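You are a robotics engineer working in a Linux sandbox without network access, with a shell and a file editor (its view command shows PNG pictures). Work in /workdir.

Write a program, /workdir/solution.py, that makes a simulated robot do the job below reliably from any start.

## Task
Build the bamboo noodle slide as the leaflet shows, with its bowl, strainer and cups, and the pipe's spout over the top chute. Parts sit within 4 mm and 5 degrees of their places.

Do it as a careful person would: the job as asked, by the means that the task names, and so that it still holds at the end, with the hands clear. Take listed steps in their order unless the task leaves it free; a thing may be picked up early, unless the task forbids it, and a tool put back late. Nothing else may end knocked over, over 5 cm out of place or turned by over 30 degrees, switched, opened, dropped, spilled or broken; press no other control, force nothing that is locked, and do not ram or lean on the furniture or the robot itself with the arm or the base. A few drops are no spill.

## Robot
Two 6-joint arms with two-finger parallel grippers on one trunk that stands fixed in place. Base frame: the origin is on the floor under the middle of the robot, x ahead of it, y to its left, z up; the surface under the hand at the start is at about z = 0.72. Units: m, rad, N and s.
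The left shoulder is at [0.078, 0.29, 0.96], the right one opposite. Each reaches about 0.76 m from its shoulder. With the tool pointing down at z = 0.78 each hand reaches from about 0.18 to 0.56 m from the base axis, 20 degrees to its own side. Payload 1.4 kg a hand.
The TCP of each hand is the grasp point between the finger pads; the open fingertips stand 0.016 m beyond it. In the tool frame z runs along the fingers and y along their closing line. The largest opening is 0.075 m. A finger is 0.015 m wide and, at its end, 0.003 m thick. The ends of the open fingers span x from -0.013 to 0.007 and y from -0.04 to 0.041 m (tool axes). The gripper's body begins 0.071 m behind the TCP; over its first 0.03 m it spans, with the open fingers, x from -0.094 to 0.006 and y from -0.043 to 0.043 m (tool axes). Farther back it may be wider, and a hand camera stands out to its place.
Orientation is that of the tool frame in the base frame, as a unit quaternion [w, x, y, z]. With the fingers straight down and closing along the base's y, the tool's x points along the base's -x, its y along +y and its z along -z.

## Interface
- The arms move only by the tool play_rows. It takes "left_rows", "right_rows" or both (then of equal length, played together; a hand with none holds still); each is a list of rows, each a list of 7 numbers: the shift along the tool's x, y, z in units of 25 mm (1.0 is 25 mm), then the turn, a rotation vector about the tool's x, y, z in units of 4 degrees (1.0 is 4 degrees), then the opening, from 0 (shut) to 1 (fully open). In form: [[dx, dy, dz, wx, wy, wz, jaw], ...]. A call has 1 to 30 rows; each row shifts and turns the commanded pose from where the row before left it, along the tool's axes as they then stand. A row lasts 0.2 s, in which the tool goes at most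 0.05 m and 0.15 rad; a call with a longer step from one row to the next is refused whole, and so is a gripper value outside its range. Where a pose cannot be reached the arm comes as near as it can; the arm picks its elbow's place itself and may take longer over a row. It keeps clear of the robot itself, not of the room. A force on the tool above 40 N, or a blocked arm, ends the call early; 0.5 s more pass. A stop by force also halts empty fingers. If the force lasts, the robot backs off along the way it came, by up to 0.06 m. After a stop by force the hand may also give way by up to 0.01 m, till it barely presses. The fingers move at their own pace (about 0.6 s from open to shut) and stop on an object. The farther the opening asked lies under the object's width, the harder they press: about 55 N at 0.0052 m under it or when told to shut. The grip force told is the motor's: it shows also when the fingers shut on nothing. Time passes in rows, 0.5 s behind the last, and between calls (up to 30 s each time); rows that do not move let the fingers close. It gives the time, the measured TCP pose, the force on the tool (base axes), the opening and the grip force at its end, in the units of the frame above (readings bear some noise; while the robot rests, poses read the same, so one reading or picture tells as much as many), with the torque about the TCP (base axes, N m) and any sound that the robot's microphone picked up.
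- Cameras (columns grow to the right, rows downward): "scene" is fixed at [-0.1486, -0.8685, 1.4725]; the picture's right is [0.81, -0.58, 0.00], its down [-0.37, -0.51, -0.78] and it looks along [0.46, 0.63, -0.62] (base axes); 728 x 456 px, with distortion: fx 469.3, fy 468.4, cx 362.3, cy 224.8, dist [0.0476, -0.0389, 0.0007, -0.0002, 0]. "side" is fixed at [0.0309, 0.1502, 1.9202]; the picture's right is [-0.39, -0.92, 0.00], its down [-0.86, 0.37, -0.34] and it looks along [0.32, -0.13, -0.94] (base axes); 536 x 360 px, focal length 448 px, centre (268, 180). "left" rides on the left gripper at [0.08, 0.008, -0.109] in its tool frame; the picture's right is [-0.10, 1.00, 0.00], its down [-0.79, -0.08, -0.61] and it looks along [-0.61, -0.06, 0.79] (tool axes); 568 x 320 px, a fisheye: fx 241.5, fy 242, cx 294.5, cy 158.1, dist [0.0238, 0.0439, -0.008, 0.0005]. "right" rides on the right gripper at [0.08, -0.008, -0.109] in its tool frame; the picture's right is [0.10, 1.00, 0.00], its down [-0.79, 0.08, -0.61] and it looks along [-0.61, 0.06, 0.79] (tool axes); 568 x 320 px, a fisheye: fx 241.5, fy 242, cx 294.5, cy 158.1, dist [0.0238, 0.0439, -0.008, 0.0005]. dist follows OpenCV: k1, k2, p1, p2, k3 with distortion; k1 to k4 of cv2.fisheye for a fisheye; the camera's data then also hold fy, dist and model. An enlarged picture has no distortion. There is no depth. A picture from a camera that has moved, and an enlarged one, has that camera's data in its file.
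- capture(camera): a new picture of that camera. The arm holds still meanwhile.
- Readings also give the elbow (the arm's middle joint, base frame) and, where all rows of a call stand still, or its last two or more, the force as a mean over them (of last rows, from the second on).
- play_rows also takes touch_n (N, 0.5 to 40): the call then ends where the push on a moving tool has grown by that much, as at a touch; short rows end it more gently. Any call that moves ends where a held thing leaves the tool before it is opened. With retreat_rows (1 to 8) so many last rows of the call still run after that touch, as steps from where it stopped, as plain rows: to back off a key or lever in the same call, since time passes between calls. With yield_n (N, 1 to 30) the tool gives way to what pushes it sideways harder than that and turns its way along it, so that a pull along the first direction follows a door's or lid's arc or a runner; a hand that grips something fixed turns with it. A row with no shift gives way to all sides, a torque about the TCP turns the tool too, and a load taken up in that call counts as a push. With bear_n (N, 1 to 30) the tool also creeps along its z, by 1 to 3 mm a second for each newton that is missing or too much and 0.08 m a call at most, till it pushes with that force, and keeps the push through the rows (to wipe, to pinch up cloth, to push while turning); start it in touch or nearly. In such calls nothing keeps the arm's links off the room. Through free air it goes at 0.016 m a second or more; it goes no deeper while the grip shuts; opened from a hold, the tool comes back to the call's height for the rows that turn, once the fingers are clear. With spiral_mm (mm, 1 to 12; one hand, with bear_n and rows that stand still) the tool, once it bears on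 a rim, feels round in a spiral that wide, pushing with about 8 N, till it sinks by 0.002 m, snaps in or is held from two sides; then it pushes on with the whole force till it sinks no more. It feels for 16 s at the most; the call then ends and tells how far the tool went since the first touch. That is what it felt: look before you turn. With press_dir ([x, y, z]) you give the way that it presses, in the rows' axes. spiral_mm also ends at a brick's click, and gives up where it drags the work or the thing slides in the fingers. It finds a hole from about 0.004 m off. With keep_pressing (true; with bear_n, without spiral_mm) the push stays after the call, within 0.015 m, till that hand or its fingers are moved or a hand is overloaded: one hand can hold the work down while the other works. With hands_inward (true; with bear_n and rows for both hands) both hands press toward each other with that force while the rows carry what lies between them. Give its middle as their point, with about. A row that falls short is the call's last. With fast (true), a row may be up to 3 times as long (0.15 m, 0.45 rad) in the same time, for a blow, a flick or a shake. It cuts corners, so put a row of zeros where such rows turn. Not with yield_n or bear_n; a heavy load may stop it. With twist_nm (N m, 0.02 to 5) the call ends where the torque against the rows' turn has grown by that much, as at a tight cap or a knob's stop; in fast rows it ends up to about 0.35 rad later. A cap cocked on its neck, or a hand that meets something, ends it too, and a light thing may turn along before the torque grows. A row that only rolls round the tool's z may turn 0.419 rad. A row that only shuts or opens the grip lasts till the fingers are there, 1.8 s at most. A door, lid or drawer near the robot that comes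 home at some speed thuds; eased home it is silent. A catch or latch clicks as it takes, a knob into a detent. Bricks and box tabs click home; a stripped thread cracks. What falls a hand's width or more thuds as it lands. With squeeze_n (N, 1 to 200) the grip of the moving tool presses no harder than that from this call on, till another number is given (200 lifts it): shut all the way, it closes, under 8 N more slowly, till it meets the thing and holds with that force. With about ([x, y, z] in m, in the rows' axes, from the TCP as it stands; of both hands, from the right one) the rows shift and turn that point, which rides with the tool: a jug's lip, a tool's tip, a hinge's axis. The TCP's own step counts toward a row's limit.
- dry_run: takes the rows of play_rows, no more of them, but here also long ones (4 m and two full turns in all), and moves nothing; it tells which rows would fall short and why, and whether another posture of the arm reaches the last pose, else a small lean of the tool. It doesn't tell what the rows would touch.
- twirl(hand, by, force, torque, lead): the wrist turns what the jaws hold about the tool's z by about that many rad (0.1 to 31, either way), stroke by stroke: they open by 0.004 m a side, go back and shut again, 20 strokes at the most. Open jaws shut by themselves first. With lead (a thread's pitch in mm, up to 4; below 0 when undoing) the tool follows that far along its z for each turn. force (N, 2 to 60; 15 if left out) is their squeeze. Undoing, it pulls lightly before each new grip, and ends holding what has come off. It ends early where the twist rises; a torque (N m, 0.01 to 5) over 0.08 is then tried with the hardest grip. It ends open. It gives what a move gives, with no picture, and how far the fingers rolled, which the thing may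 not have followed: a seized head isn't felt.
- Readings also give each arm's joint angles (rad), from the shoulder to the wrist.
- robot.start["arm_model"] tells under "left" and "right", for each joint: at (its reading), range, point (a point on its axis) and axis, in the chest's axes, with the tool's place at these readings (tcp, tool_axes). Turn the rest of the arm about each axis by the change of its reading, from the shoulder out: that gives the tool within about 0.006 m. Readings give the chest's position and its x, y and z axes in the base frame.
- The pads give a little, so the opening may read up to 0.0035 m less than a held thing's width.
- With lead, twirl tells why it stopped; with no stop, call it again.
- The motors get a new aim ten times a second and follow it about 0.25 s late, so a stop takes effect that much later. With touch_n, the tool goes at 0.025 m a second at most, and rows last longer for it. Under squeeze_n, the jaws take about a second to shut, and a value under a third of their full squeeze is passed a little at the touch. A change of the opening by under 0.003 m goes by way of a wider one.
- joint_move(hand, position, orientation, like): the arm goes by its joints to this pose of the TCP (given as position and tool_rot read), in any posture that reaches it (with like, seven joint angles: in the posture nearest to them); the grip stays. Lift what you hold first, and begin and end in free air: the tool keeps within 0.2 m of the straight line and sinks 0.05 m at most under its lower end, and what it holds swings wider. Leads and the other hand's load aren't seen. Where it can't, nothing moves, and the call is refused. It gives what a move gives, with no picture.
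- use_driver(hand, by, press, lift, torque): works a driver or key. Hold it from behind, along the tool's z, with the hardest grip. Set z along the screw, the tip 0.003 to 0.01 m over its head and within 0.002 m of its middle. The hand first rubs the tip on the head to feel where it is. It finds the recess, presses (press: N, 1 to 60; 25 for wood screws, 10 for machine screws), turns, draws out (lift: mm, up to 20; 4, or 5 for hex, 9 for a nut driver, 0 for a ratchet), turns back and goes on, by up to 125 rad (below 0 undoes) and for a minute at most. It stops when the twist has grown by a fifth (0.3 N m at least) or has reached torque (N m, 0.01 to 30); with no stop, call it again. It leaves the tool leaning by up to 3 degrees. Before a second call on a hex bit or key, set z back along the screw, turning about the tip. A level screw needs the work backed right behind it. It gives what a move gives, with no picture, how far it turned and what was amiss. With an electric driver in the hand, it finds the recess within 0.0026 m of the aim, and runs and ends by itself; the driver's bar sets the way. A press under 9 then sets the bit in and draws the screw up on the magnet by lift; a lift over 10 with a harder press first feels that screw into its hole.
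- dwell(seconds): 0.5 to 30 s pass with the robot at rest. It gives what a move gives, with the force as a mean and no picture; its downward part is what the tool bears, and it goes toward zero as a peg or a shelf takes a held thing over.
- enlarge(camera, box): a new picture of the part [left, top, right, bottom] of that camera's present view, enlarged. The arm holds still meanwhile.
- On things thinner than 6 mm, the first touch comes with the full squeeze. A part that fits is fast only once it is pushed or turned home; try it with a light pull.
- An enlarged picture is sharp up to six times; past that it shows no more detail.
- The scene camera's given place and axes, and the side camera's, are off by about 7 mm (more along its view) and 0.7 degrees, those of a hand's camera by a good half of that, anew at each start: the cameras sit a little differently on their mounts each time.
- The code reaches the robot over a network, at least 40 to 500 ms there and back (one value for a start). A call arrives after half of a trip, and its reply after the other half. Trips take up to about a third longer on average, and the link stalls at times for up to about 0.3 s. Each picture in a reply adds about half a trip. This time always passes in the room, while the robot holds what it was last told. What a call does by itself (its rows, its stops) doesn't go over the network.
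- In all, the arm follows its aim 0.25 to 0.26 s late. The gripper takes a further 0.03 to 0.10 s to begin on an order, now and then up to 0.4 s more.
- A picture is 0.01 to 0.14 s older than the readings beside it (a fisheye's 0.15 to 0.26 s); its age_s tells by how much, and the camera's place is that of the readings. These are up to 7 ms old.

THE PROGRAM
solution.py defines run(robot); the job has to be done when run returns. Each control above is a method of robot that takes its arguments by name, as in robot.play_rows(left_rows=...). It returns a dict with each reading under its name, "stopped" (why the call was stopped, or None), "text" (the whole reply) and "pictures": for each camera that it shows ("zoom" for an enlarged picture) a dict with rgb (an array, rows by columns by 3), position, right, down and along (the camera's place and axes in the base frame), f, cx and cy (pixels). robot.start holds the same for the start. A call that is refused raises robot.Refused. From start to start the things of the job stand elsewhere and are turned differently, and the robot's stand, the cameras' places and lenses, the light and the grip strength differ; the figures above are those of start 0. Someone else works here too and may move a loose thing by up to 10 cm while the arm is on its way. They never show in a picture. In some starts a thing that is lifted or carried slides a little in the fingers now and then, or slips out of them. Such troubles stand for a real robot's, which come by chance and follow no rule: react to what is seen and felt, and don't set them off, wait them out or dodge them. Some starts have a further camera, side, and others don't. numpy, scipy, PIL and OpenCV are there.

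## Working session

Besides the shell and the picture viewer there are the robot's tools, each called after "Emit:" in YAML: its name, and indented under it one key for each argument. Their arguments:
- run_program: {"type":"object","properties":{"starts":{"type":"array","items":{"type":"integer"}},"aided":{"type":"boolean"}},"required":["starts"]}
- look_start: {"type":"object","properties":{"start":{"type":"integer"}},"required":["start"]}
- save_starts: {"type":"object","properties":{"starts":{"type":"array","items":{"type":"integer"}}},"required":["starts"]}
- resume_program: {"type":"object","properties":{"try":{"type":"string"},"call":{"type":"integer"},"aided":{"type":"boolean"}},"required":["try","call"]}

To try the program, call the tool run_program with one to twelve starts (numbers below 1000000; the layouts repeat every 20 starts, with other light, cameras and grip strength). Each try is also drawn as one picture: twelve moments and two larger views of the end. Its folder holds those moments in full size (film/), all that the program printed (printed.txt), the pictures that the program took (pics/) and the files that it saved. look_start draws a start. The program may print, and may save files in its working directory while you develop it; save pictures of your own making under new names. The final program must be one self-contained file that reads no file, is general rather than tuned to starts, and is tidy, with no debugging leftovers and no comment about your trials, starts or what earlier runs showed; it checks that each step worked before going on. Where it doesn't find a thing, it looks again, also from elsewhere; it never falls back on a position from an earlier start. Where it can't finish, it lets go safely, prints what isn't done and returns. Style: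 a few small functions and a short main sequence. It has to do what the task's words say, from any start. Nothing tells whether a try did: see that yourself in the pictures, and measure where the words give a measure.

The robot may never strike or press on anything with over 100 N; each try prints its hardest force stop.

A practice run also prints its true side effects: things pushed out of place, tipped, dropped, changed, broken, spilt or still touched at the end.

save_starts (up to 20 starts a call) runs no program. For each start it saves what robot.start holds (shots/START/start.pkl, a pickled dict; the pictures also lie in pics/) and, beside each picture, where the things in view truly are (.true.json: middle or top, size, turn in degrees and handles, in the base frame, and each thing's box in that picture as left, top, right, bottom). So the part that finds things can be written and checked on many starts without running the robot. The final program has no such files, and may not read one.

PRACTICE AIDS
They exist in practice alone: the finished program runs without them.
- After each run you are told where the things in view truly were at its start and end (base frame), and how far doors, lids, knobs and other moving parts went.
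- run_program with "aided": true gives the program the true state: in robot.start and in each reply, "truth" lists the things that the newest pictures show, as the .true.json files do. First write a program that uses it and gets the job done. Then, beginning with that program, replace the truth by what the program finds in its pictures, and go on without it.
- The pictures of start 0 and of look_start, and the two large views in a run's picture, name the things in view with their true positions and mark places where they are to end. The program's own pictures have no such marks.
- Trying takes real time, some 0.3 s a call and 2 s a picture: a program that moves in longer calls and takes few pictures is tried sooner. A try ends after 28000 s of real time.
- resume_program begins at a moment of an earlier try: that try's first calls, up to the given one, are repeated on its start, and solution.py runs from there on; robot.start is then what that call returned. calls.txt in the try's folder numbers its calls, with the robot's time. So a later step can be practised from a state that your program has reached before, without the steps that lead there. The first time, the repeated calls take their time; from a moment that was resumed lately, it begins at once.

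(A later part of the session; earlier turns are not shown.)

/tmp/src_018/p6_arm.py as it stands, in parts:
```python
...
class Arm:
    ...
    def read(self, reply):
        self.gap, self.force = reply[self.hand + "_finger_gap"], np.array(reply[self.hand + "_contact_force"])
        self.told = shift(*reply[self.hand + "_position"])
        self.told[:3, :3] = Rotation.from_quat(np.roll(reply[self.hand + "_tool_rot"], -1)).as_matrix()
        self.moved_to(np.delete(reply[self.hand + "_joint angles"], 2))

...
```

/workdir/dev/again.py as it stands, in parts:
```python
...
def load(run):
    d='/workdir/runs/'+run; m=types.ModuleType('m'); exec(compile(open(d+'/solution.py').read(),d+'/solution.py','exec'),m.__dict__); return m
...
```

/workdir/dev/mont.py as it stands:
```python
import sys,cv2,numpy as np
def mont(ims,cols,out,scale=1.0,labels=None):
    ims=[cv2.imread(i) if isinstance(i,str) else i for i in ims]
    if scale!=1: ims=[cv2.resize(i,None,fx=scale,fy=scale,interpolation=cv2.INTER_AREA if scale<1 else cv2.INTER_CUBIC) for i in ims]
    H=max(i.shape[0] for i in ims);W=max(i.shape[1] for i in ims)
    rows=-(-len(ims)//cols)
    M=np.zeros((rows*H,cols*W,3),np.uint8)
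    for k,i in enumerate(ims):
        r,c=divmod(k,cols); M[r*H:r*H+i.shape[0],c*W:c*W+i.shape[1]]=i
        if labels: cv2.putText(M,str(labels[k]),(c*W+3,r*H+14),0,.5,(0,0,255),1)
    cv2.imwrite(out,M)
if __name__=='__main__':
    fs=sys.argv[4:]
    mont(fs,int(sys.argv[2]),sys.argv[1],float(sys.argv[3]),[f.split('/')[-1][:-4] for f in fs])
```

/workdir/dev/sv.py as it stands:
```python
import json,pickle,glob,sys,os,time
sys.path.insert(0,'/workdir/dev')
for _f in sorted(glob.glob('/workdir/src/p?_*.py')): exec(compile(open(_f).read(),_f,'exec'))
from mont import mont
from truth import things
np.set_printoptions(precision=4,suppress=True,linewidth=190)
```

```bash
cd /workdir; grep -v " see " runs/018_start214/notes.txt | awk '$1>=570' | cut -c1-150 | head -90; grep -E "chute" runs/018_start214/notes.txt | awk '$1<262' | cut -c1-150 | head -70; cat dev/t51.py dev/t58.py
```

```text
570 1023s ran up pipe [1.3 1.5 24.8 | -0.1 0.1 -0.1] [0. 0.]
571 1026s lowered pipe [-0.9 -0.7 10.0 | 0.1 0.0 0.0] [0.4 0.9 1.6]
572 1028s pressed pipe [-1.0 -0.6 0.2 | 0.1 0.1 0.0] [-0.9 -1.3  3. ]
575 1028s seen down pipe [-0.2 -0.4 -0.5 | 0.2 -0.1 -0.0]
582 1033s released pipe [0.1 -0.7 -0.6 | -0.2 -0.2 0.2]
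597 1042s final cup False [-0.0 -0.9 -0.0 | -0.2 0.6 -0.0]
597 1042s final cup False [1.2 -0.3 -0.9 | -0.4 -0.4 -0.0]
597 1042s final strainer False [0.9 0.5 0.1 | -0.1 0.0 -0.0]
597 1042s final chute False [-4.4 -2.1 -5.9 | -2.1 2.0 0.1]
597 1042s SETBACK the chute on the red posts is out of place
601 1042s move chute right 2.41 chute [38.3 -0.1 44.0 | 0.7 -152.1 -4.6] True
607 1073s at grasp [0.3 -1.3 0.3 | 0.4 -0.1 -0.0]
608 1075s gap 0.0447
612 1078s in hand chute 3 7 0.48 0.47 0.43 0.35 0.3 0.476
612 1078s slid [-0.4 -1.3 -0.8 | -0.5 0.5 0.6]
617 1081s in hand chute 3 7 0.47 0.47 0.3 0.25 0.35 0.474
617 1081s slid [0.4 0.1 -0.1 | 0.4 0.2 0.2]
619 1085s ran up chute [2.6 -3.5 17.4 | -0.7 -1.1 0.1] [0. 0.]
621 1089s ran up chute [2.2 -0.9 17.6 | -0.5 -1.2 0.0] [-1.   1.4]
623 1092s ran up chute [0.8 1.0 19.2 | -0.6 -1.1 -0.1] [-1.9  1.8]
624 1095s lowered chute [-1.7 0.6 3.5 | 0.2 -0.3 0.1] [0.4 0.2 2.2]
625 1096s pressed chute [-2.1 1.2 0.8 | 0.2 0.6 0.1] [-0.7  0.3  2.3]
626 1096s seen down chute [-0.9 0.7 0.7 | -0.1 0.4 0.5]
631 1101s SETBACK the chute does not sit right
635 1101s stock chute 0.189
637 1101s closer chute 0.167
642 1109s stock chute 0.22
644 1109s closer chute 0.227
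646 1109s sighted chute [ 0.377 -0.802  0.72 ] 1 0.361
648 1109s sighted chute [ 0.505 -0.802  0.72 ] 1 0.367
648 1109s sought 1 chute [ 0.505 -0.802  0.72 ]
648 1109s move chute right 4.05 wall [-7.9 -20.4 43.2 | -144.5 -9.5 52.1] True
651 1131s SETBACK the chute is not where it was
655 1131s stock red 0.392
655 1131s stock red 0.206
657 1131s closer red 0.436
659 1131s sighted chute [ 0.471 -0.068  0.736] 0.156 0.732
659 1131s sought 0 chute [ 0.471 -0.068  0.736]
659 1131s move chute left 8.99 wall [-30.7 22.1 49.8 | 2.4 -175.0 33.9] False
663 1158s SETBACK the chute is not where it was
667 1158s stock red 0.302
667 1158s stock cup 0.384
667 1158s sought 0 chute True
672 1172s stock red 0.355
672 1172s stock cup 0.385
672 1172s sought 1 chute True
695 1230s stock red 0.379
695 1230s stock cup 0.339
697 1230s sighted chute [ 0.557 -0.839  0.736] 0.156 0.18
699 1230s sighted chute [ 0.597 -0.839  0.736] 0.156 0.272
701 1230s sighted chute [ 0.781 -0.867  0.736] 0.156 0.256
701 1230s sought 2 chute True
723 1314s stock cup 0.334
725 1314s sighted chute [ 0.456 -0.852  0.72 ] 1 0.328
725 1314s sought 3 chute True
725 1314s SETBACK no hand can bring the chute on the red posts
729 1314s stock red 0.379
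729 1314s stock red 0.262
731 1314s closer red 0.443
731 1314s sought 0 chute True
735 1314s stock red 0.376
735 1314s stock red 0.283
735 1314s stock cup 0.379
737 1314s sighted chute [ 0.381 -0.796  0.72 ] 1 0.331
739 1314s sighted chute [ 0.386 -0.795  0.72 ] 1 0.359
739 1314s sought 1 chute [ 0.386 -0.795  0.72 ]
739 1314s move chute right 3.59 chute [13.2 -0.1 44.3 | 2.7 -149.6 -15.5] True
743 1374s SETBACK the chute is not where it was
747 1374s stock red 0.272
749 1374s sighted chute [ 0.759 -0.797  0.72 ] 1 0.346
749 1374s sought 0 chute True
755 1391s stock red 0.26
757 1391s closer red 0.433
757 1391s stock cup 0.391
757 1391s sought 1 chute True
780 1448s stock red 0.372
782 1448s sighted chute [ 0.771 -0.864  0.736] 0.156 0.128
784 1448s sighted chute [ 0.76  -0.851  0.736] 0.156 0.182
784 1448s sought 2 chute True
807 1523s stock red 0.373
807 1523s stock cup 0.357
809 1523s sighted chute [ 0.55  -0.827  0.72 ] 1 0.304
809 1523s sought 3 chute True
809 1523s SETBACK no hand can bring the chute on the red posts
27 64s sighted chute [0.577 0.389 0.72 ] 1 nan
27 64s sought 2 chute [0.577 0.389 0.72 ]
27 64s sighted chute [0.51  0.236 0.72 ] 1 nan
27 64s sought 2 chute [0.51  0.236 0.72 ]
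27 64s sighted chute [0.495 0.149 0.72 ] 1 nan
27 64s sought 2 chute [0.495 0.149 0.72 ]
229 488s move chute left 1.92 chute [-43.7 0.1 48.3 | 3.6 153.1 10.9] True
233 513s    see left chute 0.61
235 517s    see left chute 0.06
235 517s    see left chute 0.51
237 520s    see left chute 0.53
243 527s    see left chute 0.43
243 527s    see scene chute 0.45
243 527s    see side chute 0.05
243 527s    see left chute 0.42
243 527s    see scene chute 0.46
243 527s    see side chute 0.06
243 527s    see left chute 0.46
243 527s    see scene chute 0.45
243 527s    see side chute 0.06
243 527s    see left chute 0.28
243 527s    see scene chute 0.10
243 527s    see side chute 0.05
243 527s    see left chute 0.23
243 527s    see scene chute 0.13
243 527s    see side chute 0.06
243 527s    see left chute 0.42
243 527s    see scene chute 0.45
243 527s    see side chute 0.07
243 527s    see left chute 0.44
243 527s    see scene chute 0.46
243 527s    see side chute 0.07
243 527s    see left chute 0.27
243 527s    see scene chute 0.46
243 527s    see side chute 0.10
243 527s    see left chute 0.37
243 527s    see scene chute 0.09
243 527s    see side chute 0.12
243 527s    see left chute 0.41
243 527s    see scene chute 0.45
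243 527s    see side chute 0.06
243 527s    see left chute 0.59
243 527s    see scene chute 0.47
243 527s    see side chute 0.04
243 527s    see left chute 0.35
243 527s    see scene chute 0.46
243 527s    see side chute 0.06
243 527s    see left chute 0.48
243 527s    see scene chute 0.47
243 527s    see side chute 0.06
243 527s    see left chute 0.32
243 527s    see scene chute 0.10
243 527s    see side chute 0.08
243 527s    see left chute 0.27
243 527s    see scene chute 0.43
243 527s    see side chute 0.10
243 527s    see left chute 0.26
243 527s    see scene chute 0.44
243 527s    see side chute 0.10
243 527s    see left chute 0.41
243 527s    see scene chute 0.48
243 527s    see side chute 0.06
243 527s    see left chute 0.31
243 527s    see scene chute 0.44
243 527s    see side chute 0.09
243 527s    see left chute 0.46
243 527s    see scene chute 0.47
243 527s    see side chute 0.06
243 527s    see left chute 0.50
243 527s    see scene chute 0.45
from again import *
L=pickle.load(open('/workdir/runs/'+sys.argv[1]+'/log.pkl','rb')); a,b=int(sys.argv[2]),int(sys.argv[3])
for i in range(a,b):
    n,k,x=L[i]
    if isinstance(x,str): print(i,n,x); continue
    tr=x['truth']['things'] if isinstance(x['truth'],dict) else x['truth']
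    print(i,n,len(k.get('left_rows',k.get('right_rows',[]))),x.get('time'),x.get('stopped'),x.get('left_finger_gap'),x.get('right_finger_gap'),[ (t['name'],t['centre'],t['tilt']) for t in tr if sys.argv[4] in t['name']])
    if x.get('stopped'): print(x['text'][:700])
"""shows learn() calls from snapshots: RUN call,call,... -> /tmp/v.png (prior in magenta)"""
import sv
from t9 import *
from snap import restore
sv.note=lambda *a:None
def learns(run,calls):
    S=pickle.load(open('/tmp/snap/%s.pkl'%run,'rb')); L=pickle.load(open('/workdir/runs/'+run+'/log.pkl','rb'))
    class R: start=L[0][2]; Refused=KeyError
    seen=set()
    for s in S:
        if s['i'] in calls and (s['pic'],s['name']) not in seen:
            seen.add((s['pic'],s['name'])); B=restore(sv,R,s); pic=list(L[s['pic']][2]['pictures'].values())[0]
            yield s,B,B.view(s['name'],pic),[B.arms[k] if isinstance(k,str) else B.things[k] for k in s['which']]
if __name__=='__main__':
    ims=[]
    for a in sys.argv[1:]:
        run,calls=a.split(':')
        for s,B,view,ths in learns('017_start'+run if len(run)==3 else run,list(map(int,calls.split(',')))):
            im=view.picture['rgb'][:,:,::-1].copy(); k=640/im.shape[1]; im=cv2.resize(im,None,fx=k,fy=k,interpolation=cv2.INTER_CUBIC); sk=B.sketch(view,ths)
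            for i,t in enumerate(ths):
                for u in view.project(apply(t.pose,sk.edges(i,400)[0])): cv2.circle(im,tuple(np.round((u+.5)*k-.5).astype(int)),0,(255,0,255),-1)
            cv2.putText(im,'%s %d %s %s'%(run,s['i'],s['name'],' '.join('-' if x is None else '%.2f'%x for x in s['shares'])),(5,15),0,.5,(0,255,255),1)
            ims.append(cv2.copyMakeBorder(im[:440],0,max(0,440-im.shape[0]),0,0,0))
    ims+=[0*ims[0]]*(len(ims)%2); cv2.imwrite('/tmp/v.png',np.vstack([np.hstack(ims[i:i+2]) for i in range(0,len(ims),2)]))
```

View /workdir/runs/018_start214/film.png

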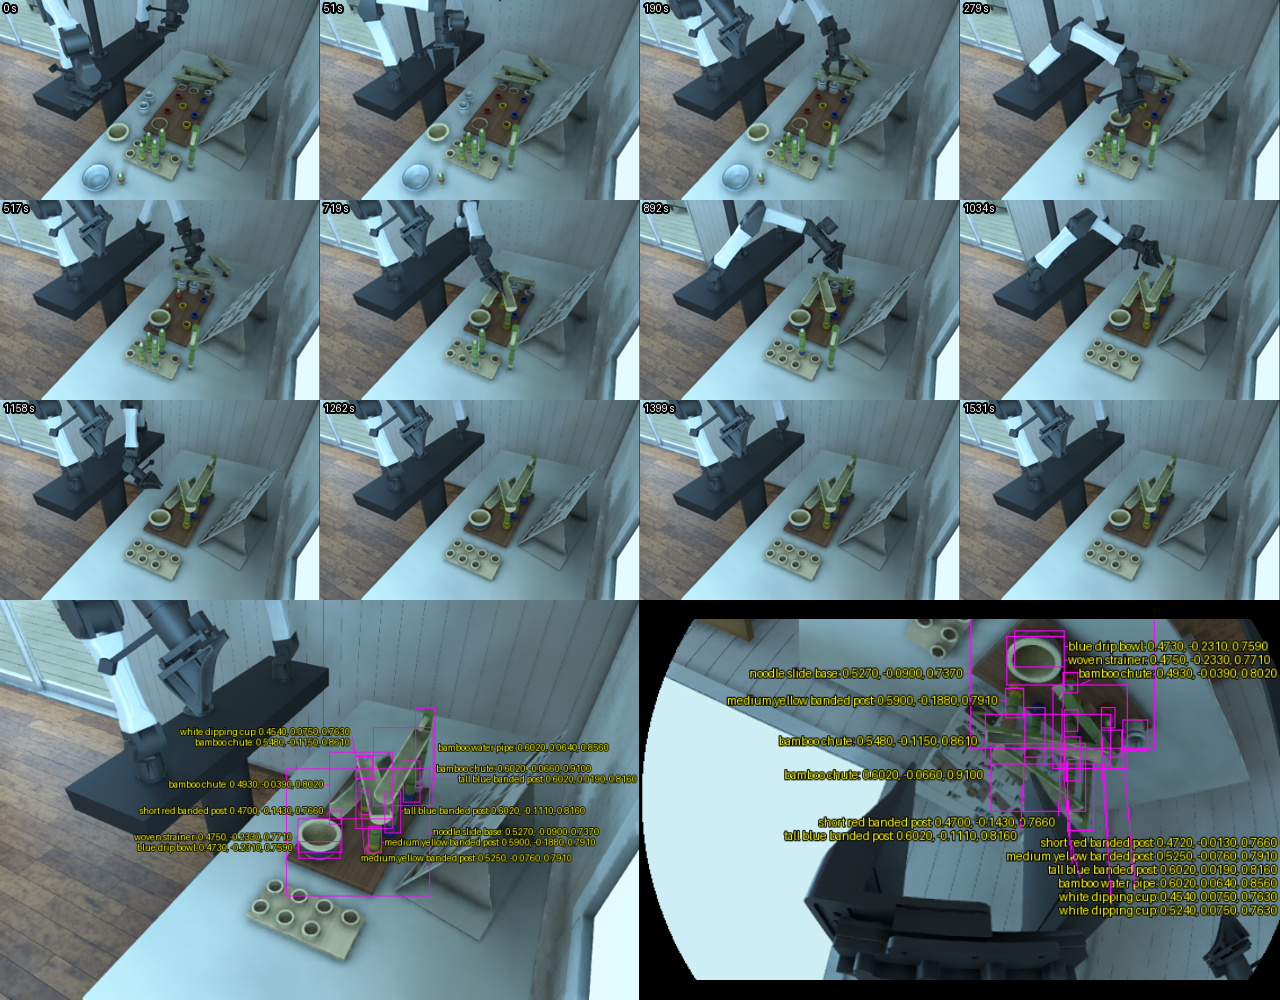

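```bash
cd /workdir/dev; cat > t60.py <<'E'
from again import *
L=pickle.load(open('/workdir/runs/'+sys.argv[1]+'/log.pkl','rb')); a,b=int(sys.argv[2]),int(sys.argv[3]); last=None
for i in range(a,b):
    n,k,x=L[i]
    if isinstance(x,str): continue
    tr=x['truth']['things'] if isinstance(x['truth'],dict) else x['truth']
    s=[(t['centre'],t.get('turn'),t['tilt']) for t in tr if sys.argv[4] in t['name']]
    if s!=last and s: print(i,n,x.get('time'),s)
    last=s or last
    if i==a: print([t for t in tr if sys.argv[4] in t['name']][:1])
E
python t60.py 018_start214 228 266 chute; python t60.py 018_start214 596 640 chute;  grep -E "chute" ../runs/018_start214/notes.txt | awk '$1>243 && $1<262' | cut -c1-150 | tail -22; (OMP_NUM_THREADS=1 python snap.py 018_start214 > /tmp/s214.txt 2>&1 &); (OMP_NUM_THREADS=1 python snap.py 018_start209 > /tmp/s209.txt 2>&1 &)
```

```text
228 capture None [([0.494, 0.151, 0.748], None, 0), ([0.51, 0.239, 0.748], None, 0), ([0.576, 0.393, 0.748], None, 0)]
[{'name': 'bamboo chute', 'centre': [0.494, 0.151, 0.748], 'size': [0.25, 0.046, 0.057], 'yaw': -180.0, 'tilt': 0, 'foot_top_z': [0.72, 0.777]}]
232 play_rows 513.0 [([0.494, 0.151, 0.748], None, 0), ([0.454, 0.262, 0.748], None, 0), ([0.576, 0.393, 0.748], None, 0)]
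233 capture None [([0.494, 0.151, 0.748], None, 0), ([0.431, 0.272, 0.749], None, 0), ([0.576, 0.393, 0.748], None, 0)]
234 play_rows 516.7 [([0.494, 0.151, 0.748], None, 0), ([0.424, 0.275, 0.748], None, 0), ([0.576, 0.393, 0.748], None, 0)]
239 play_rows 523.8 [([0.494, 0.151, 0.748], None, 0), ([0.424, 0.274, 0.748], None, 0), ([0.576, 0.393, 0.748], None, 0)]
240 play_rows 526.6 [([0.494, 0.151, 0.748], None, 0), ([0.426, 0.274, 0.789], None, 0), ([0.576, 0.393, 0.748], None, 0)]
244 play_rows 537.2 [([0.494, 0.151, 0.748], None, 0), ([0.469, -0.034, 0.86], None, 0), ([0.576, 0.393, 0.748], None, 0)]
245 joint_move 538.0 [([0.494, 0.151, 0.748], None, 0), ([0.469, -0.034, 0.854], None, 0), ([0.576, 0.393, 0.748], None, 0)]
246 capture None [([0.494, 0.151, 0.748], None, 0), ([0.469, -0.034, 0.853], None, 0), ([0.576, 0.393, 0.748], None, 0)]
247 enlarge None [([0.494, 0.151, 0.748], None, 0), ([0.469, -0.034, 0.854], None, 0), ([0.576, 0.393, 0.748], None, 0)]
249 play_rows 542.7 [([0.494, 0.151, 0.748], None, 0), ([0.47, -0.035, 0.837], None, 0), ([0.576, 0.393, 0.748], None, 0)]
251 play_rows 546.1 [([0.494, 0.151, 0.748], None, 0), ([0.47, -0.034, 0.835], None, 0), ([0.576, 0.393, 0.748], None, 0)]
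253 play_rows 548.6 [([0.494, 0.151, 0.748], None, 0), ([0.472, -0.036, 0.819], None, 0), ([0.576, 0.393, 0.748], None, 0)]
254 play_rows 550.2 [([0.494, 0.151, 0.748], None, 0), ([0.471, -0.034, 0.815], None, 1), ([0.576, 0.393, 0.748], None, 0)]
256 play_rows 551.5 [([0.494, 0.151, 0.748], None, 0), ([0.471, -0.035, 0.813], None, 3), ([0.576, 0.393, 0.748], None, 0)]
596 enlarge None [([0.602, -0.066, 0.91], None, 0), ([0.471, -0.035, 0.813], None, 3), ([0.547, -0.115, 0.86], None, 0)]
[{'name': 'bamboo chute', 'centre': [0.602, -0.066, 0.91], 'size': [0.25, 0.046, 0.057], 'yaw': -90.0, 'tilt': 0, 'foot_top_z': [0.882, 0.939]}]
609 play_rows 1077.6 [([0.602, -0.066, 0.91], None, 0), ([0.471, -0.035, 0.852], None, 3), ([0.548, -0.118, 0.872], None, 7)]
611 enlarge None [([0.602, -0.066, 0.91], None, 0), ([0.47, -0.035, 0.852], None, 3), ([0.548, -0.118, 0.872], None, 7)]
612 enlarge None [([0.602, -0.066, 0.91], None, 0), ([0.471, -0.035, 0.852], None, 3), ([0.548, -0.118, 0.872], None, 7)]
613 play_rows 1080.4 [([0.602, -0.066, 0.91], None, 0), ([0.472, -0.039, 0.851], None, 1), ([0.549, -0.121, 0.872], None, 7)]
618 play_rows 1085.4 [([0.602, -0.066, 0.91], None, 0), ([0.469, -0.038, 0.832], None, 2), ([0.546, -0.118, 0.862], None, 1)]
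619 capture None [([0.602, -0.066, 0.91], None, 0), ([0.469, -0.038, 0.832], None, 2), ([0.546, -0.118, 0.863], None, 1)]
620 play_rows 1088.7 [([0.602, -0.066, 0.91], None, 0), ([0.471, -0.038, 0.832], None, 2), ([0.546, -0.117, 0.862], None, 1)]
621 capture None [([0.602, -0.066, 0.91], None, 0), ([0.472, -0.038, 0.832], None, 2), ([0.546, -0.117, 0.862], None, 1)]
622 play_rows 1092.0 [([0.602, -0.066, 0.91], None, 0), ([0.474, -0.037, 0.834], None, 1), ([0.548, -0.118, 0.863], None, 2)]
624 play_rows 1094.7 [([0.602, -0.066, 0.91], None, 0), ([0.473, -0.036, 0.818], None, 1), ([0.547, -0.115, 0.86], None, 0)]
625 play_rows 1096.3 [([0.602, -0.066, 0.91], None, 0), ([0.473, -0.035, 0.817], None, 1), ([0.547, -0.115, 0.86], None, 0)]
627 play_rows 1097.7 [([0.602, -0.066, 0.91], None, 0), ([0.493, -0.039, 0.802], None, 62), ([0.548, -0.115, 0.861], None, 0)]
248 538s    see scene chute 0.45
248 538s    see side chute 0.44
248 538s    see left chute 0.42
248 538s    see scene chute 0.48
248 538s    see side chute 0.22
248 538s    see left chute 0.13
248 538s    see scene chute 0.47
248 538s    see side chute 0.42
248 538s in hand chute 3 8 0.43 0.44 0.39 0.28 0.17 0.442
248 538s    see left chute 0.44
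248 538s    see scene chute 0.46
248 538s    see side chute 0.41
250 543s    see left base 0.77 chute 0.43
250 543s ran up chute [-0.4 -1.9 19.3 | -0.4 0.0 -0.1] [0. 0.]
252 546s    see left base 0.79 chute 0.46
252 546s ran up chute [-1.6 -1.4 17.5 | -0.3 0.3 0.0] [0.171 0.75 ]
253 549s lowered chute [1.0 1.7 3.4 | -0.0 0.0 0.0] [ 0.2 -0.5  1.6]
254 550s pressed chute [0.3 0.8 -1.0 | 0.2 -0.2 0.0] [ 6.1 -5.6 -1.6]
255 550s    see left base 0.74 chute 0.47
255 550s seen down chute [-1.8 -1.1 -2.7 | -0.2 0.7 0.1]
258 554s    see left base 0.80 chute 0.66
258 554s released chute [-1.6 -0.8 -3.6 | 0.0 0.4 -0.2]
```

```bash
cd /workdir/dev; python - <<'E'
import re
s=open('t60.py').read().replace("t.get('turn')","t.get('yaw')").replace("    if i==a: print([t for t in tr if sys.argv[4] in t['name']][:1])\n","")
open('t60.py','w').write(s)
E
python t60.py 018_start214 228 236 chute | cut -c1-170; python t60.py 018_start214 338 390 chute | cut -c1-170 | head -24;  sleep 200; cat /tmp/s214.txt; ls /tmp/snap
```

```text
228 capture None [([0.494, 0.151, 0.748], -180.0, 0), ([0.51, 0.239, 0.748], 2.0, 0), ([0.576, 0.393, 0.748], 132.0, 0)]
232 play_rows 513.0 [([0.494, 0.151, 0.748], -180.0, 0), ([0.454, 0.262, 0.748], 2.0, 0), ([0.576, 0.393, 0.748], 132.0, 0)]
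233 capture None [([0.494, 0.151, 0.748], -180.0, 0), ([0.431, 0.272, 0.749], 1.0, 0), ([0.576, 0.393, 0.748], 132.0, 0)]
234 play_rows 516.7 [([0.494, 0.151, 0.748], -180.0, 0), ([0.424, 0.275, 0.748], 1.0, 0), ([0.576, 0.393, 0.748], 132.0, 0)]
338 play_rows 694.2 [([0.494, 0.151, 0.748], -180.0, 0), ([0.471, -0.035, 0.813], -90.0, 3), ([0.546, -0.115, 0.881], 121.0, 1)]
340 play_rows 697.9 [([0.494, 0.151, 0.748], -180.0, 0), ([0.471, -0.035, 0.813], -90.0, 3), ([0.547, -0.115, 0.875], 121.0, 1)]
342 play_rows 700.2 [([0.494, 0.151, 0.748], -180.0, 0), ([0.471, -0.035, 0.813], -90.0, 3), ([0.548, -0.115, 0.861], 121.0, 1)]
343 play_rows 701.7 [([0.494, 0.151, 0.748], -180.0, 0), ([0.471, -0.035, 0.813], -90.0, 3), ([0.551, -0.117, 0.863], 121.0, 2)]
347 play_rows 705.0 [([0.494, 0.151, 0.748], -180.0, 0), ([0.471, -0.035, 0.813], -90.0, 3), ([0.549, -0.116, 0.886], 121.0, 2)]
352 play_rows 710.5 [([0.494, 0.151, 0.748], -180.0, 0), ([0.471, -0.035, 0.813], -90.0, 3), ([0.546, -0.116, 0.88], 121.0, 2)]
353 capture None [([0.494, 0.151, 0.748], -180.0, 0), ([0.471, -0.035, 0.813], -90.0, 3), ([0.546, -0.116, 0.878], 121.0, 1)]
354 play_rows 714.3 [([0.494, 0.151, 0.748], -180.0, 0), ([0.471, -0.035, 0.813], -90.0, 3), ([0.548, -0.114, 0.878], 121.0, 2)]
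356 play_rows 716.9 [([0.494, 0.151, 0.748], -180.0, 0), ([0.471, -0.035, 0.813], -90.0, 3), ([0.549, -0.114, 0.862], 121.0, 2)]
357 play_rows 718.6 [([0.494, 0.151, 0.748], -180.0, 0), ([0.471, -0.035, 0.813], -90.0, 3), ([0.552, -0.116, 0.863], 121.0, 3)]
361 play_rows 721.8 [([0.494, 0.151, 0.748], -180.0, 0), ([0.471, -0.035, 0.813], -90.0, 3), ([0.551, -0.115, 0.887], 121.0, 2)]
366 play_rows 727.2 [([0.494, 0.151, 0.748], -180.0, 0), ([0.471, -0.035, 0.813], -90.0, 3), ([0.545, -0.116, 0.877], 120.0, 2)]
368 play_rows 730.9 [([0.494, 0.151, 0.748], -180.0, 0), ([0.471, -0.035, 0.813], -90.0, 3), ([0.547, -0.115, 0.877], 121.0, 2)]
369 capture None [([0.494, 0.151, 0.748], -180.0, 0), ([0.471, -0.035, 0.813], -90.0, 3), ([0.547, -0.114, 0.877], 121.0, 2)]
370 play_rows 733.6 [([0.494, 0.151, 0.748], -180.0, 0), ([0.471, -0.035, 0.813], -90.0, 3), ([0.548, -0.115, 0.861], 121.0, 2)]
371 play_rows 735.2 [([0.494, 0.151, 0.748], -180.0, 0), ([0.471, -0.035, 0.813], -90.0, 3), ([0.549, -0.116, 0.862], 121.0, 3)]
375 play_rows 738.8 [([0.494, 0.151, 0.748], -180.0, 0), ([0.471, -0.035, 0.813], -90.0, 3), ([0.548, -0.115, 0.887], 121.0, 3)]
380 play_rows 744.1 [([0.494, 0.151, 0.748], -180.0, 0), ([0.471, -0.035, 0.813], -90.0, 3), ([0.547, -0.115, 0.879], 121.0, 2)]
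382 play_rows 747.0 [([0.494, 0.151, 0.748], -180.0, 0), ([0.471, -0.035, 0.813], -90.0, 3), ([0.548, -0.116, 0.861], 121.0, 2)]
383 play_rows 748.6 [([0.494, 0.151, 0.748], -180.0, 0), ([0.471, -0.035, 0.813], -90.0, 3), ([0.549, -0.117, 0.863], 121.0, 2)]
384 capture None [([0.494, 0.151, 0.748], -180.0, 0), ([0.471, -0.035, 0.813], -90.0, 3), ([0.55, -0.117, 0.863], 121.0, 2)]
385 enlarge None [([0.494, 0.151, 0.748], -180.0, 0), ([0.471, -0.035, 0.813], -90.0, 3), ([0.55, -0.118, 0.863], 121.0, 2)]
387 play_rows 752.0 [([0.494, 0.151, 0.748], -180.0, 0), ([0.471, -0.035, 0.813], -90.0, 3), ([0.548, -0.115, 0.887], 121.0, 2)]
389 play_rows 755.3 [([0.494, 0.151, 0.748], -180.0, 0), ([0.471, -0.035, 0.813], -90.0, 3), ([0.548, -0.116, 0.91], 121.0, 2)]
015_start20.pkl
015_start21.pkl
015_start26.pkl
015_start27.pkl
015_start28.pkl
015_start38.pkl
015_start54.pkl
017_start102.pkl
017_start107.pkl
017_start111.pkl
017_start112.pkl
017_start113.pkl
017_start115.pkl
017_start117.pkl
017_start118.pkl
018_start209.pkl
```

```bash
cd /workdir/dev; sleep 45; cat /tmp/s214.txt; ls /tmp/snap | grep 018;  OMP_NUM_THREADS=1 python t58.py 018_start214:233,235,237,250,255,258; cat snap.py | head -50
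```

```text
018_start209.pkl
"""replays runs and stores every learn(): prior state, so that it can be looked at or refitted -> /tmp/snap/RUN.pkl"""
from again import *
import os,copy
os.makedirs('/tmp/snap',exist_ok=True)
def state(m,bench):
    B=bench
    key=lambda c: None if c is None else c.hand if hasattr(c,'hand') else 'base'
    th=lambda t:dict(lost=t.lost,anchor=t.anchor,offset=getattr(t,'offset',None),carrier=key(t.carrier))
    return copy.deepcopy(dict(x=B.belief.x,P=B.belief.P.astype('f4'),things=[th(t) for t in B.things],cameras={n:th(t) for n,t in B.cameras.items()},
        arms={h:dict(held=None if a.held is None else B.things.index(a.held),**{k:getattr(a,k) for k in('origin','opening','sense','flank','reading','command','gap','told','force')}) for h,a in B.arms.items()},
        table=B.table and B.table.points,safe=B.safe and B.safe.points))
def restore(m,robot,s):
    B=m.Bench(robot); B.belief.x,B.belief.P=s['x'].copy(),s['P'].astype(float); car=lambda k:None if k is None else B.base if k=='base' else B.arms[k]
    for t,d in [*zip(B.things,s['things']),*((B.cameras[n],d) for n,d in s['cameras'].items())]: t.__dict__.update(d,carrier=car(d['carrier']))
    for h,d in s['arms'].items(): B.arms[h].__dict__.update(d,held=None if d['held'] is None else B.things[d['held']])
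    B.table,B.safe=(None if s[k] is None else m.Delaunay(s[k]) for k in('table','safe')); return B
if __name__=='__main__':
  for run in sys.argv[1:]:
    S=[]
    def patch(m,r):
        learn=m._learn
        def traced(self,name,view,things):
            s=dict(state(m,self),i=r.i,name=name,pic=next(k for k in range(r.i,-1,-1) if isinstance(r.log[k][2],dict) and any(p is view.picture for p in r.log[k][2].get('pictures',{}).values())),which=[self.things.index(t) if t in self.things else t.hand for t in things])
            out=learn(self,name,view,things); s['shares']=[out.get(t) for t in things]; s['after']=[t.pose for t in things]; S.append(s); return out
        m.Bench.learn=traced
    t=time.time()
    try: again(run,99999,patch)
    except AssertionError as e: print('diverged',e)
    pickle.dump(S,open('/tmp/snap/%s.pkl'%run,'wb')); print(run,len(S),S[-1]['i'],time.time()-t,flush=True)Traceback (most recent call last):
  File "/workdir/dev/t58.py", line 18, in <module>
    for s,B,view,ths in learns('017_start'+run if len(run)==3 else run,list(map(int,calls.split(',')))):
                        ~~~~~~^^^^^^^^^^^^^^^^^^^^^^^^^^^^^^^^^^^^^^^^^^^^^^^^^^^^^^^^^^^^^^^^^^^^^^^^^
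  File "/workdir/dev/t58.py", line 7, in learns
    S=pickle.load(open('/tmp/snap/%s.pkl'%run,'rb')); L=pickle.load(open('/workdir/runs/'+run+'/log.pkl','rb'))
                  ~~~~^^^^^^^^^^^^^^^^^^^^^^^^^^^^^
FileNotFoundError: [Errno 2] No such file or directory: '/tmp/snap/018_start214.pkl'
```

View /tmp/v.png

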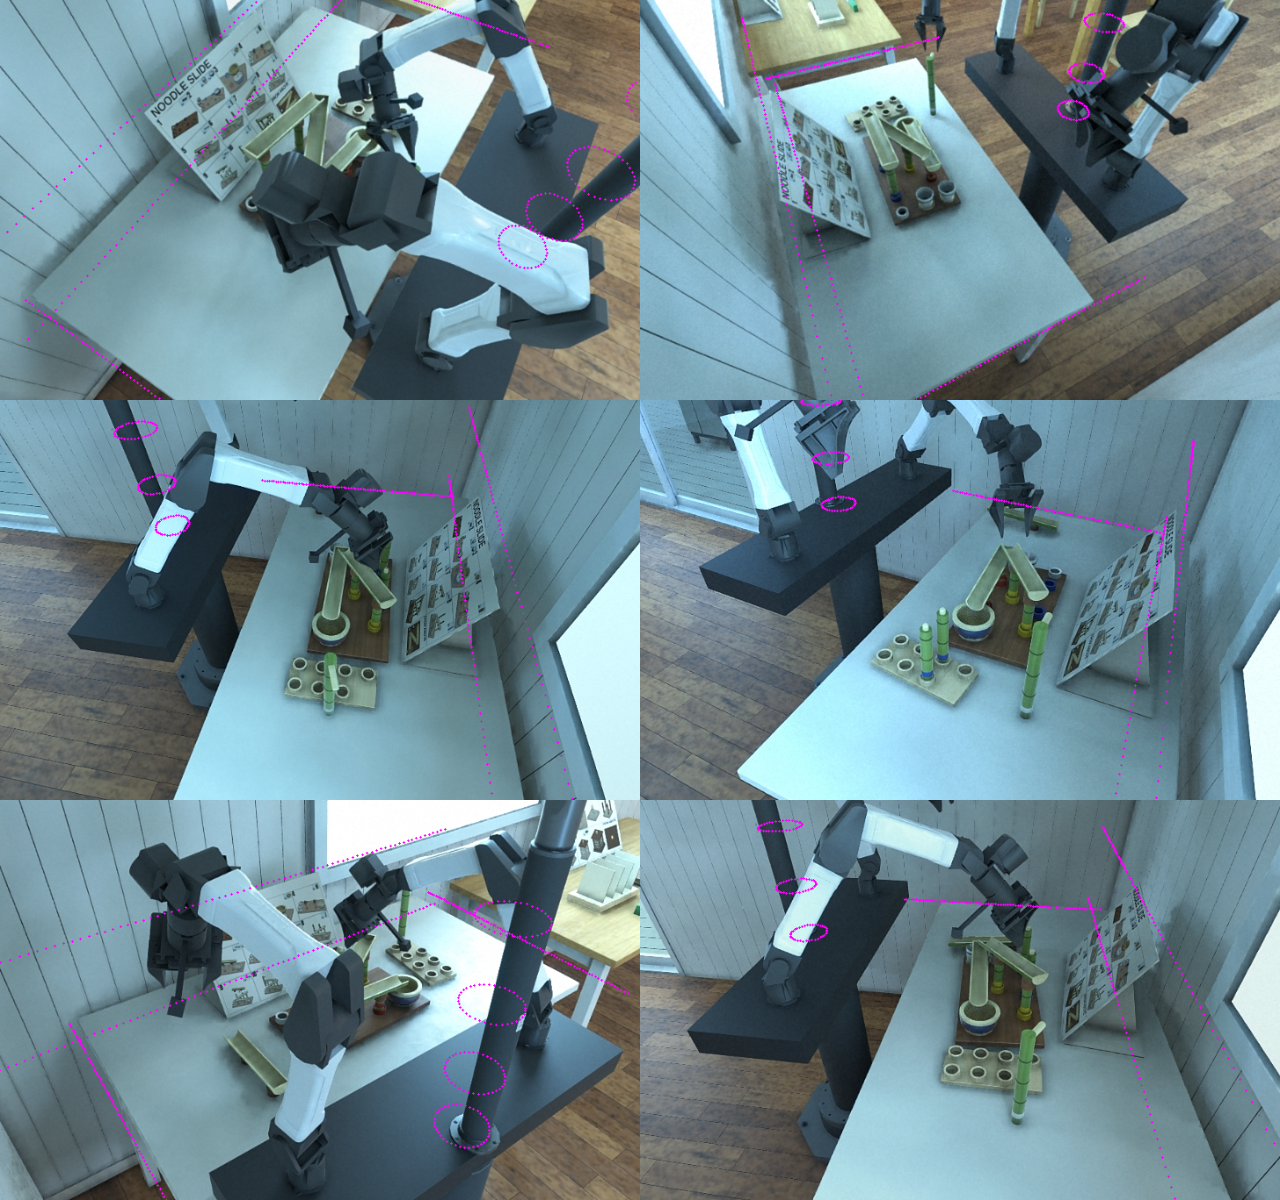

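```bash
cd /workdir; for s in 202 203 208 209 211 216 217; do echo "== $s"; grep -v " see " runs/018_start$s/notes.txt | grep -vE "stock |closer " | grep -B9 -A5 SETBACK | cut -c1-135 | head -48; done
```

```text
== 202
210 404s pressed red [-0.3 -1.9 9.7 | 0.4 -1.9 -0.0] [-8.7  2.6 10.9]
211 404s seen down red [-0.9 -2.2 10.2 | 0.5 -2.2 0.0]
214 407s in hand red 1 5 0.73 0.6 0.66 0.31 0.33 0.728
214 407s slid [-0.1 -0.1 0.1 | 0.2 -0.0 0.4]
216 410s ran up red [1.6 0.3 27.5 | 0.2 -0.2 -0.0] [0. 0.]
217 413s lowered red [0.5 1.1 13.1 | 0.2 -0.0 0.0] [-4.3 -1.9  6.6]
218 419s stirred red [-0.5 -1.3 12.1 | -0.4 0.4 -0.0] [-3.6 -1.2  0.4]
219 422s pressed red [0.4 -1.4 10.5 | 0.4 -1.9 0.0] [-8.1  2.   9.7]
220 422s seen down red [-0.4 -1.4 11.1 | 0.6 -2.1 -0.0]
221 424s SETBACK the red does not go into its seat
228 441s in hand red 3 5 0.69 0.56 0.43 0.3 0.2 0.687
228 441s slid [0.7 -0.2 -0.8 | 0.4 4.9 0.3]
231 447s set red [-0.8 2.5 -0.2 | 0.4 0.2 -0.0] [-2.7  0.6  3.2]
234 450s released red [-0.6 1.7 0.3 | 0.3 0.3 0.0]
238 450s move red right 2.83 red [-0.5 -4.2 42.0 | -100.0 114.0 30.5] True
== 203
37 129s slid [0.1 0.9 0.2 | -1.0 -1.5 1.6]
41 138s in hand cup 2 5 0.53 0.55 0.49 0.19 0.16 0.548
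41 138s slid [-0.7 -0.8 1.5 | 1.3 1.2 -0.4]
43 142s ran up cup [-2.0 -3.6 12.7 | -0.5 0.4 0.0] [0. 0.]
45 146s ran up cup [0.9 0.6 14.7 | -0.1 0.3 -0.0] [0.8 1.4]
46 150s lowered cup [0.6 -0.8 -0.4 | -0.4 0.3 0.0] [0.1 0.7 3.2]
47 150s seen down cup [-0.3 -0.5 -0.3 | -0.3 0.4 0.0]
50 154s released cup [0.1 -1.4 -0.1 | 0.6 -0.4 -0.0]
54 154s move cup left 1.53 cup [0.2 0.4 43.1 | 136.1 78.5 -42.6] True
57 165s SETBACK the cup is not where it was
61 165s sought 0 cup True
68 181s sighted cup [ 0.383 -0.036  0.72 ] 1 0.672
68 181s sought 1 cup [ 0.383 -0.036  0.72 ]
68 181s move cup left 1.53 cup [-0.0 0.6 43.1 | 106.6 110.5 -31.2] True
74 199s at grasp [0.8 -0.0 0.3 | 0.1 0.2 -0.3]
--
285 587s slid [-0.1 0.0 0.2 | 0.5 -0.1 -0.2]
287 592s ran up yellow [-1.5 0.9 29.4 | 0.3 -0.2 -0.0] [0. 0.]
288 596s lowered yellow [0.3 -0.0 10.4 | 0.0 0.1 0.0] [1.4 1.  3.6]
289 598s pressed yellow [0.4 0.6 -1.1 | 0.1 0.1 0.0] [-0.6  0.3  1.9]
291 598s seen down yellow [0.0 0.4 -0.4 | 0.2 0.1 -0.0]
294 604s released yellow [-0.0 1.0 -0.3 | 0.4 0.0 0.0]
298 604s move chute left 6.23 chute [-35.0 -0.0 49.5 | 0.6 165.1 2.6] False
305 649s at grasp [-1.2 0.3 -1.4 | -0.1 -0.2 -0.2]
306 651s gap 0.045
308 655s SETBACK the left arm was stopped: stopped in row 11 (left hand): the held thing left the tool; the commanded pose is now the m
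317 660s sighted chute [0.566 0.388 0.72 ] 1 0.926
317 660s sought 0 chute [0.566 0.388 0.72 ]
317 660s move chute left 6.4 chute [-18.8 0.1 46.7 | 2.2 145.1 5.5] False
325 706s at grasp [0.7 0.2 -0.6 | -0.0 0.2 0.2]
326 708s gap 0.0446
== 208
237 506s lowered red [0.8 0.1 7.2 | 0.2 0.2 0.0] [-0.5 -0.1  2. ]
238 507s pressed red [0.7 1.0 -0.3 | 0.2 0.2 -0.0] [-4.2 -1.4  3.2]
239 507s seen down red [-0.2 0.5 -0.2 | 0.8 -0.2 -0.0]
242 512s released red [0.4 0.1 -0.3 | 0.8 -0.6 -0.0]
246 512s move chute right 1.94 chute [0.9 -0.1 44.5 | 159.7 -3.2 -67.9] True
252 538s at grasp [-0.1 -0.2 0.3 | 0.1 -0.0 0.1]
253 539s gap 0.0445
257 542s in hand chute 3 5 0.83 0.82 0.6 0.43 0.51 0.825
257 542s slid [1.1 1.8 -0.6 | 0.6 -0.0 -0.7]
259 548s SETBACK the right arm was stopped: stopped in row 9 (right hand): the held thing left the tool; the commanded pose is now the 
268 552s sighted chute [0.465 0.169 0.72 ] 1 0.927
268 552s sought 0 chute [0.465 0.169 0.72 ]
268 552s move chute left 1.86 chute [-36.7 0.2 47.6 | 3.8 146.1 9.6] True
275 598s at grasp [0.8 0.1 0.2 | 0.1 0.1 -0.1]
276 600s gap 0.0445
--
433 849s slid [0.9 0.8 -1.1 | -0.1 -1.0 -0.7]
438 854s in hand blue 3 5 0.82 0.8 0.45 0.39 0.32 0.819
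438 854s slid [0.0 0.0 -0.1 | 0.5 -0.1 0.2]
440 858s ran up blue [0.6 1.8 28.7 | 0.2 -0.0 -0.0] [0. 0.]
441 862s lowered blue [0.0 0.6 9.3 | 0.1 0.1 0.0] [0.4 0.7 2.4]
442 864s pressed blue [-0.1 0.7 -0.1 | 0.1 0.1 -0.0] [ 0.1 -0.3  4. ]
443 864s seen down blue [-0.1 0.4 -0.3 | 0.2 0.2 0.0]
446 868s released blue [-0.3 -0.6 -1.1 | -1.0 -0.4 -0.0]
450 868s move chute left 3.24 wall [-38.5 -18.4 42.4 | 17.1 137.9 39.1] True
454 882s SETBACK the chute is not where it was
460 882s sighted chute [0.473 0.167 0.72 ] 1 0.956
460 882s sought 0 chute [0.473 0.167 0.72 ]
460 882s move chute left 6.63 chute [-5.8 0.0 48.0 | 179.8 0.0 -6.9] False
466 903s at grasp [3.1 1.1 2.0 | -0.4 0.6 -0.2]
467 904s gap 0.0447
== 209
29 74s sighted red [ 0.467 -0.453  0.72 ] 1 nan
29 74s sought 2 red [ 0.467 -0.453  0.72 ]
29 74s sighted red [ 0.543 -0.405  0.72 ] 1 nan
29 74s sought 2 red [ 0.543 -0.405  0.72 ]
29 74s sighted cup [0.302 0.093 0.72 ] 1 nan
29 74s sought 2 cup [0.302 0.093 0.72 ]
29 74s sighted cup [ 0.345 -0.118  0.72 ] 1 nan
29 74s sought 2 cup [ 0.345 -0.118  0.72 ]
29 74s move cup left 1.43 cup [0.0 2.8 44.2 | -125.6 -124.4 -5.0] True
34 133s SETBACK the cup is not where it was
40 133s sighted cup [0.302 0.094 0.72 ] 1 0.74
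40 133s sought 0 cup [0.302 0.094 0.72 ]
40 133s move cup left 1.43 cup [0.1 3.1 44.5 | -125.2 -119.4 -10.6] True
45 150s SETBACK the cup is not where it was
50 150s sighted cup [0.303 0.095 0.72 ] 1 0.492
51 150s sighted cup [0.303 0.095 0.72 ] 1 0.438
51 150s sought 0 cup [0.303 0.095 0.72 ]
51 150s move cup left 1.43 cup [0.0 3.0 44.4 | -123.1 -123.1 -8.7] True
56 173s SETBACK the cup is not where it was
61 173s sighted cup [0.302 0.095 0.72 ] 1 0.421
62 173s sighted cup [0.303 0.095 0.72 ] 1 0.47
62 173s sought 0 cup [0.303 0.095 0.72 ]
62 173s move cup left 1.44 cup [0.3 3.2 44.6 | -125.9 -115.7 -13.8] True
68 200s at grasp [-0.7 1.6 0.6 | -0.2 -0.4 0.1]
== 211
156 298s pressed strainer [-0.8 -0.8 8.4 | 0.1 -0.0 -0.0] [-6.2  0.2  6.4]
159 298s seen down strainer [-0.8 -0.4 9.0 | 0.3 -0.3 0.0]
164 302s in hand strainer 3 5 0.51 0.47 0.43 0.41 0.23 0.51
164 302s slid [-0.3 0.2 0.7 | -0.1 0.4 0.4]
166 306s ran up strainer [0.7 -3.1 15.8 | -0.1 -0.1 0.0] [0. 0.]
168 309s ran up strainer [-0.8 1.6 17.3 | 0.2 -0.2 -0.0] [-0.3  1.3]
169 312s lowered strainer [0.0 0.7 8.4 | 0.1 0.3 0.0] [-0.7 -0.6  4.9]
170 314s pressed strainer [0.2 0.7 8.3 | 0.1 0.3 -0.0] [0.3 0.2 5.6]
173 314s seen down strainer [0.7 -1.2 8.4 | -0.4 -0.1 0.0]
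174 317s SETBACK the strainer does not go into its seat
181 329s in hand strainer 3 5 0.71 0.7 0.63 0.24 0.35 0.706
181 329s slid [-0.3 2.1 -1.6 | 1.8 1.4 2.2]
184 336s set strainer [-0.3 -0.6 0.1 | 0.0 -0.0 -0.0] [-0.7  0.7  4.5]
187 341s released strainer [0.3 -0.9 0.1 | 0.6 -0.2 0.0]
191 341s move strainer right 4.41 strainer [-23.9 38.8 40.4 | 171.4 46.3 11.7] True
== 216
410 835s in hand chute 3 5 0.86 0.82 0.83 0.79 0.43 0.859
410 835s slid [-2.0 0.4 2.3 | -0.8 -0.3 0.2]
412 839s ran up chute [1.3 -1.8 19.7 | -0.2 0.1 -0.0] [0. 0.]
414 843s ran up chute [0.3 -1.6 16.9 | -0.5 -0.0 0.1] [-0.503  0.701]
415 846s lowered chute [1.1 1.0 3.1 | -0.3 0.1 -0.2] [ 1.5 -1.1  0.9]
416 848s pressed chute [0.8 0.6 1.0 | 0.4 -0.1 -0.2] [ 7.9 -3.   0.5]
417 848s seen down chute [0.3 -0.5 -0.9 | 0.3 0.0 0.1]
420 853s released chute [0.2 -0.2 -1.4 | -0.0 -0.2 0.2]
424 853s move pipe right 8.75 pipe [0.5 0.2 128.8 | 27.6 -132.7 11.4] False
430 873s SETBACK the right arm does not reach there
434 873s move pipe right 8.46 pipe [7.1 4.8 144.9 | 40.2 -130.0 16.7] False
446 894s at grasp [-2.9 2.7 0.9 | -0.6 -0.2 -0.6]
447 895s gap 0.0226
451 899s in hand pipe 3 5 0.34 0.39 0.77 0.79 0.78 0.789
451 899s slid [-13.2 2.3 10.1 | -0.2 0.8 -0.6]
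== 217
30 66s sighted red [ 0.252 -0.11   0.72 ] 1 nan
30 66s sought 2 red [ 0.252 -0.11   0.72 ]
30 66s sighted red [ 0.639 -0.297  0.72 ] 1 nan
30 66s sought 2 red [ 0.639 -0.297  0.72 ]
30 66s sighted cup [0.273 0.209 0.72 ] 1 nan
30 66s sought 2 cup [0.273 0.209 0.72 ]
30 66s sighted cup [0.237 0.051 0.72 ] 1 nan
30 66s sought 2 cup [0.237 0.051 0.72 ]
30 66s move cup left 1.46 cup [-3.4 -0.7 45.2 | 16.1 -157.7 3.1] True
35 123s SETBACK the cup is not where it was
41 123s sighted cup [0.277 0.046 0.741] 0.0958 0.392
41 123s sought 0 cup [0.277 0.046 0.741]
41 123s move cup left 1.49 cup [-2.0 2.8 45.0 | -74.4 -144.3 -12.7] True
47 159s at grasp [-1.6 -0.6 -0.1 | 0.1 -0.2 -0.1]
48 160s gap 0.05
--
51 163s slid [-1.2 -0.3 3.0 | -0.3 -2.0 -0.0]
56 170s in hand cup 3 5 0.58 0.57 0.38 0.28 0.28 0.582
56 170s slid [0.3 -0.1 -0.9 | -0.2 1.0 -0.2]
58 173s ran up cup [1.4 0.7 15.5 | 0.2 -0.4 0.0] [0. 0.]
60 176s ran up cup [0.2 -0.4 11.2 | -0.1 -0.3 -0.0] [-0.554 -0.283]
61 179s lowered cup [-0.8 0.1 -1.3 | -0.0 -0.0 -0.0] [-1.2  1.   1.7]
62 179s seen down cup [-0.4 -0.9 -1.8 | -0.1 -0.4 -0.0]
65 183s released cup [-1.4 -0.7 0.7 | -0.2 0.7 -0.0]
69 183s move cup right 7.05 cup [-3.6 0.0 46.8 | 138.8 0.0 114.6] False
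75 227s SETBACK the cup is not where it was
81 227s sighted cup [ 0.275 -0.015  0.72 ] 1 0.699
81 227s sought 0 cup [ 0.275 -0.015  0.72 ]
81 227s move cup left 1.44 cup [0.4 1.8 43.5 | 133.2 108.0 -14.6] True
88 246s at grasp [-1.2 1.0 -0.7 | -0.3 -0.2 -0.4]
89 248s gap 0.0498
```

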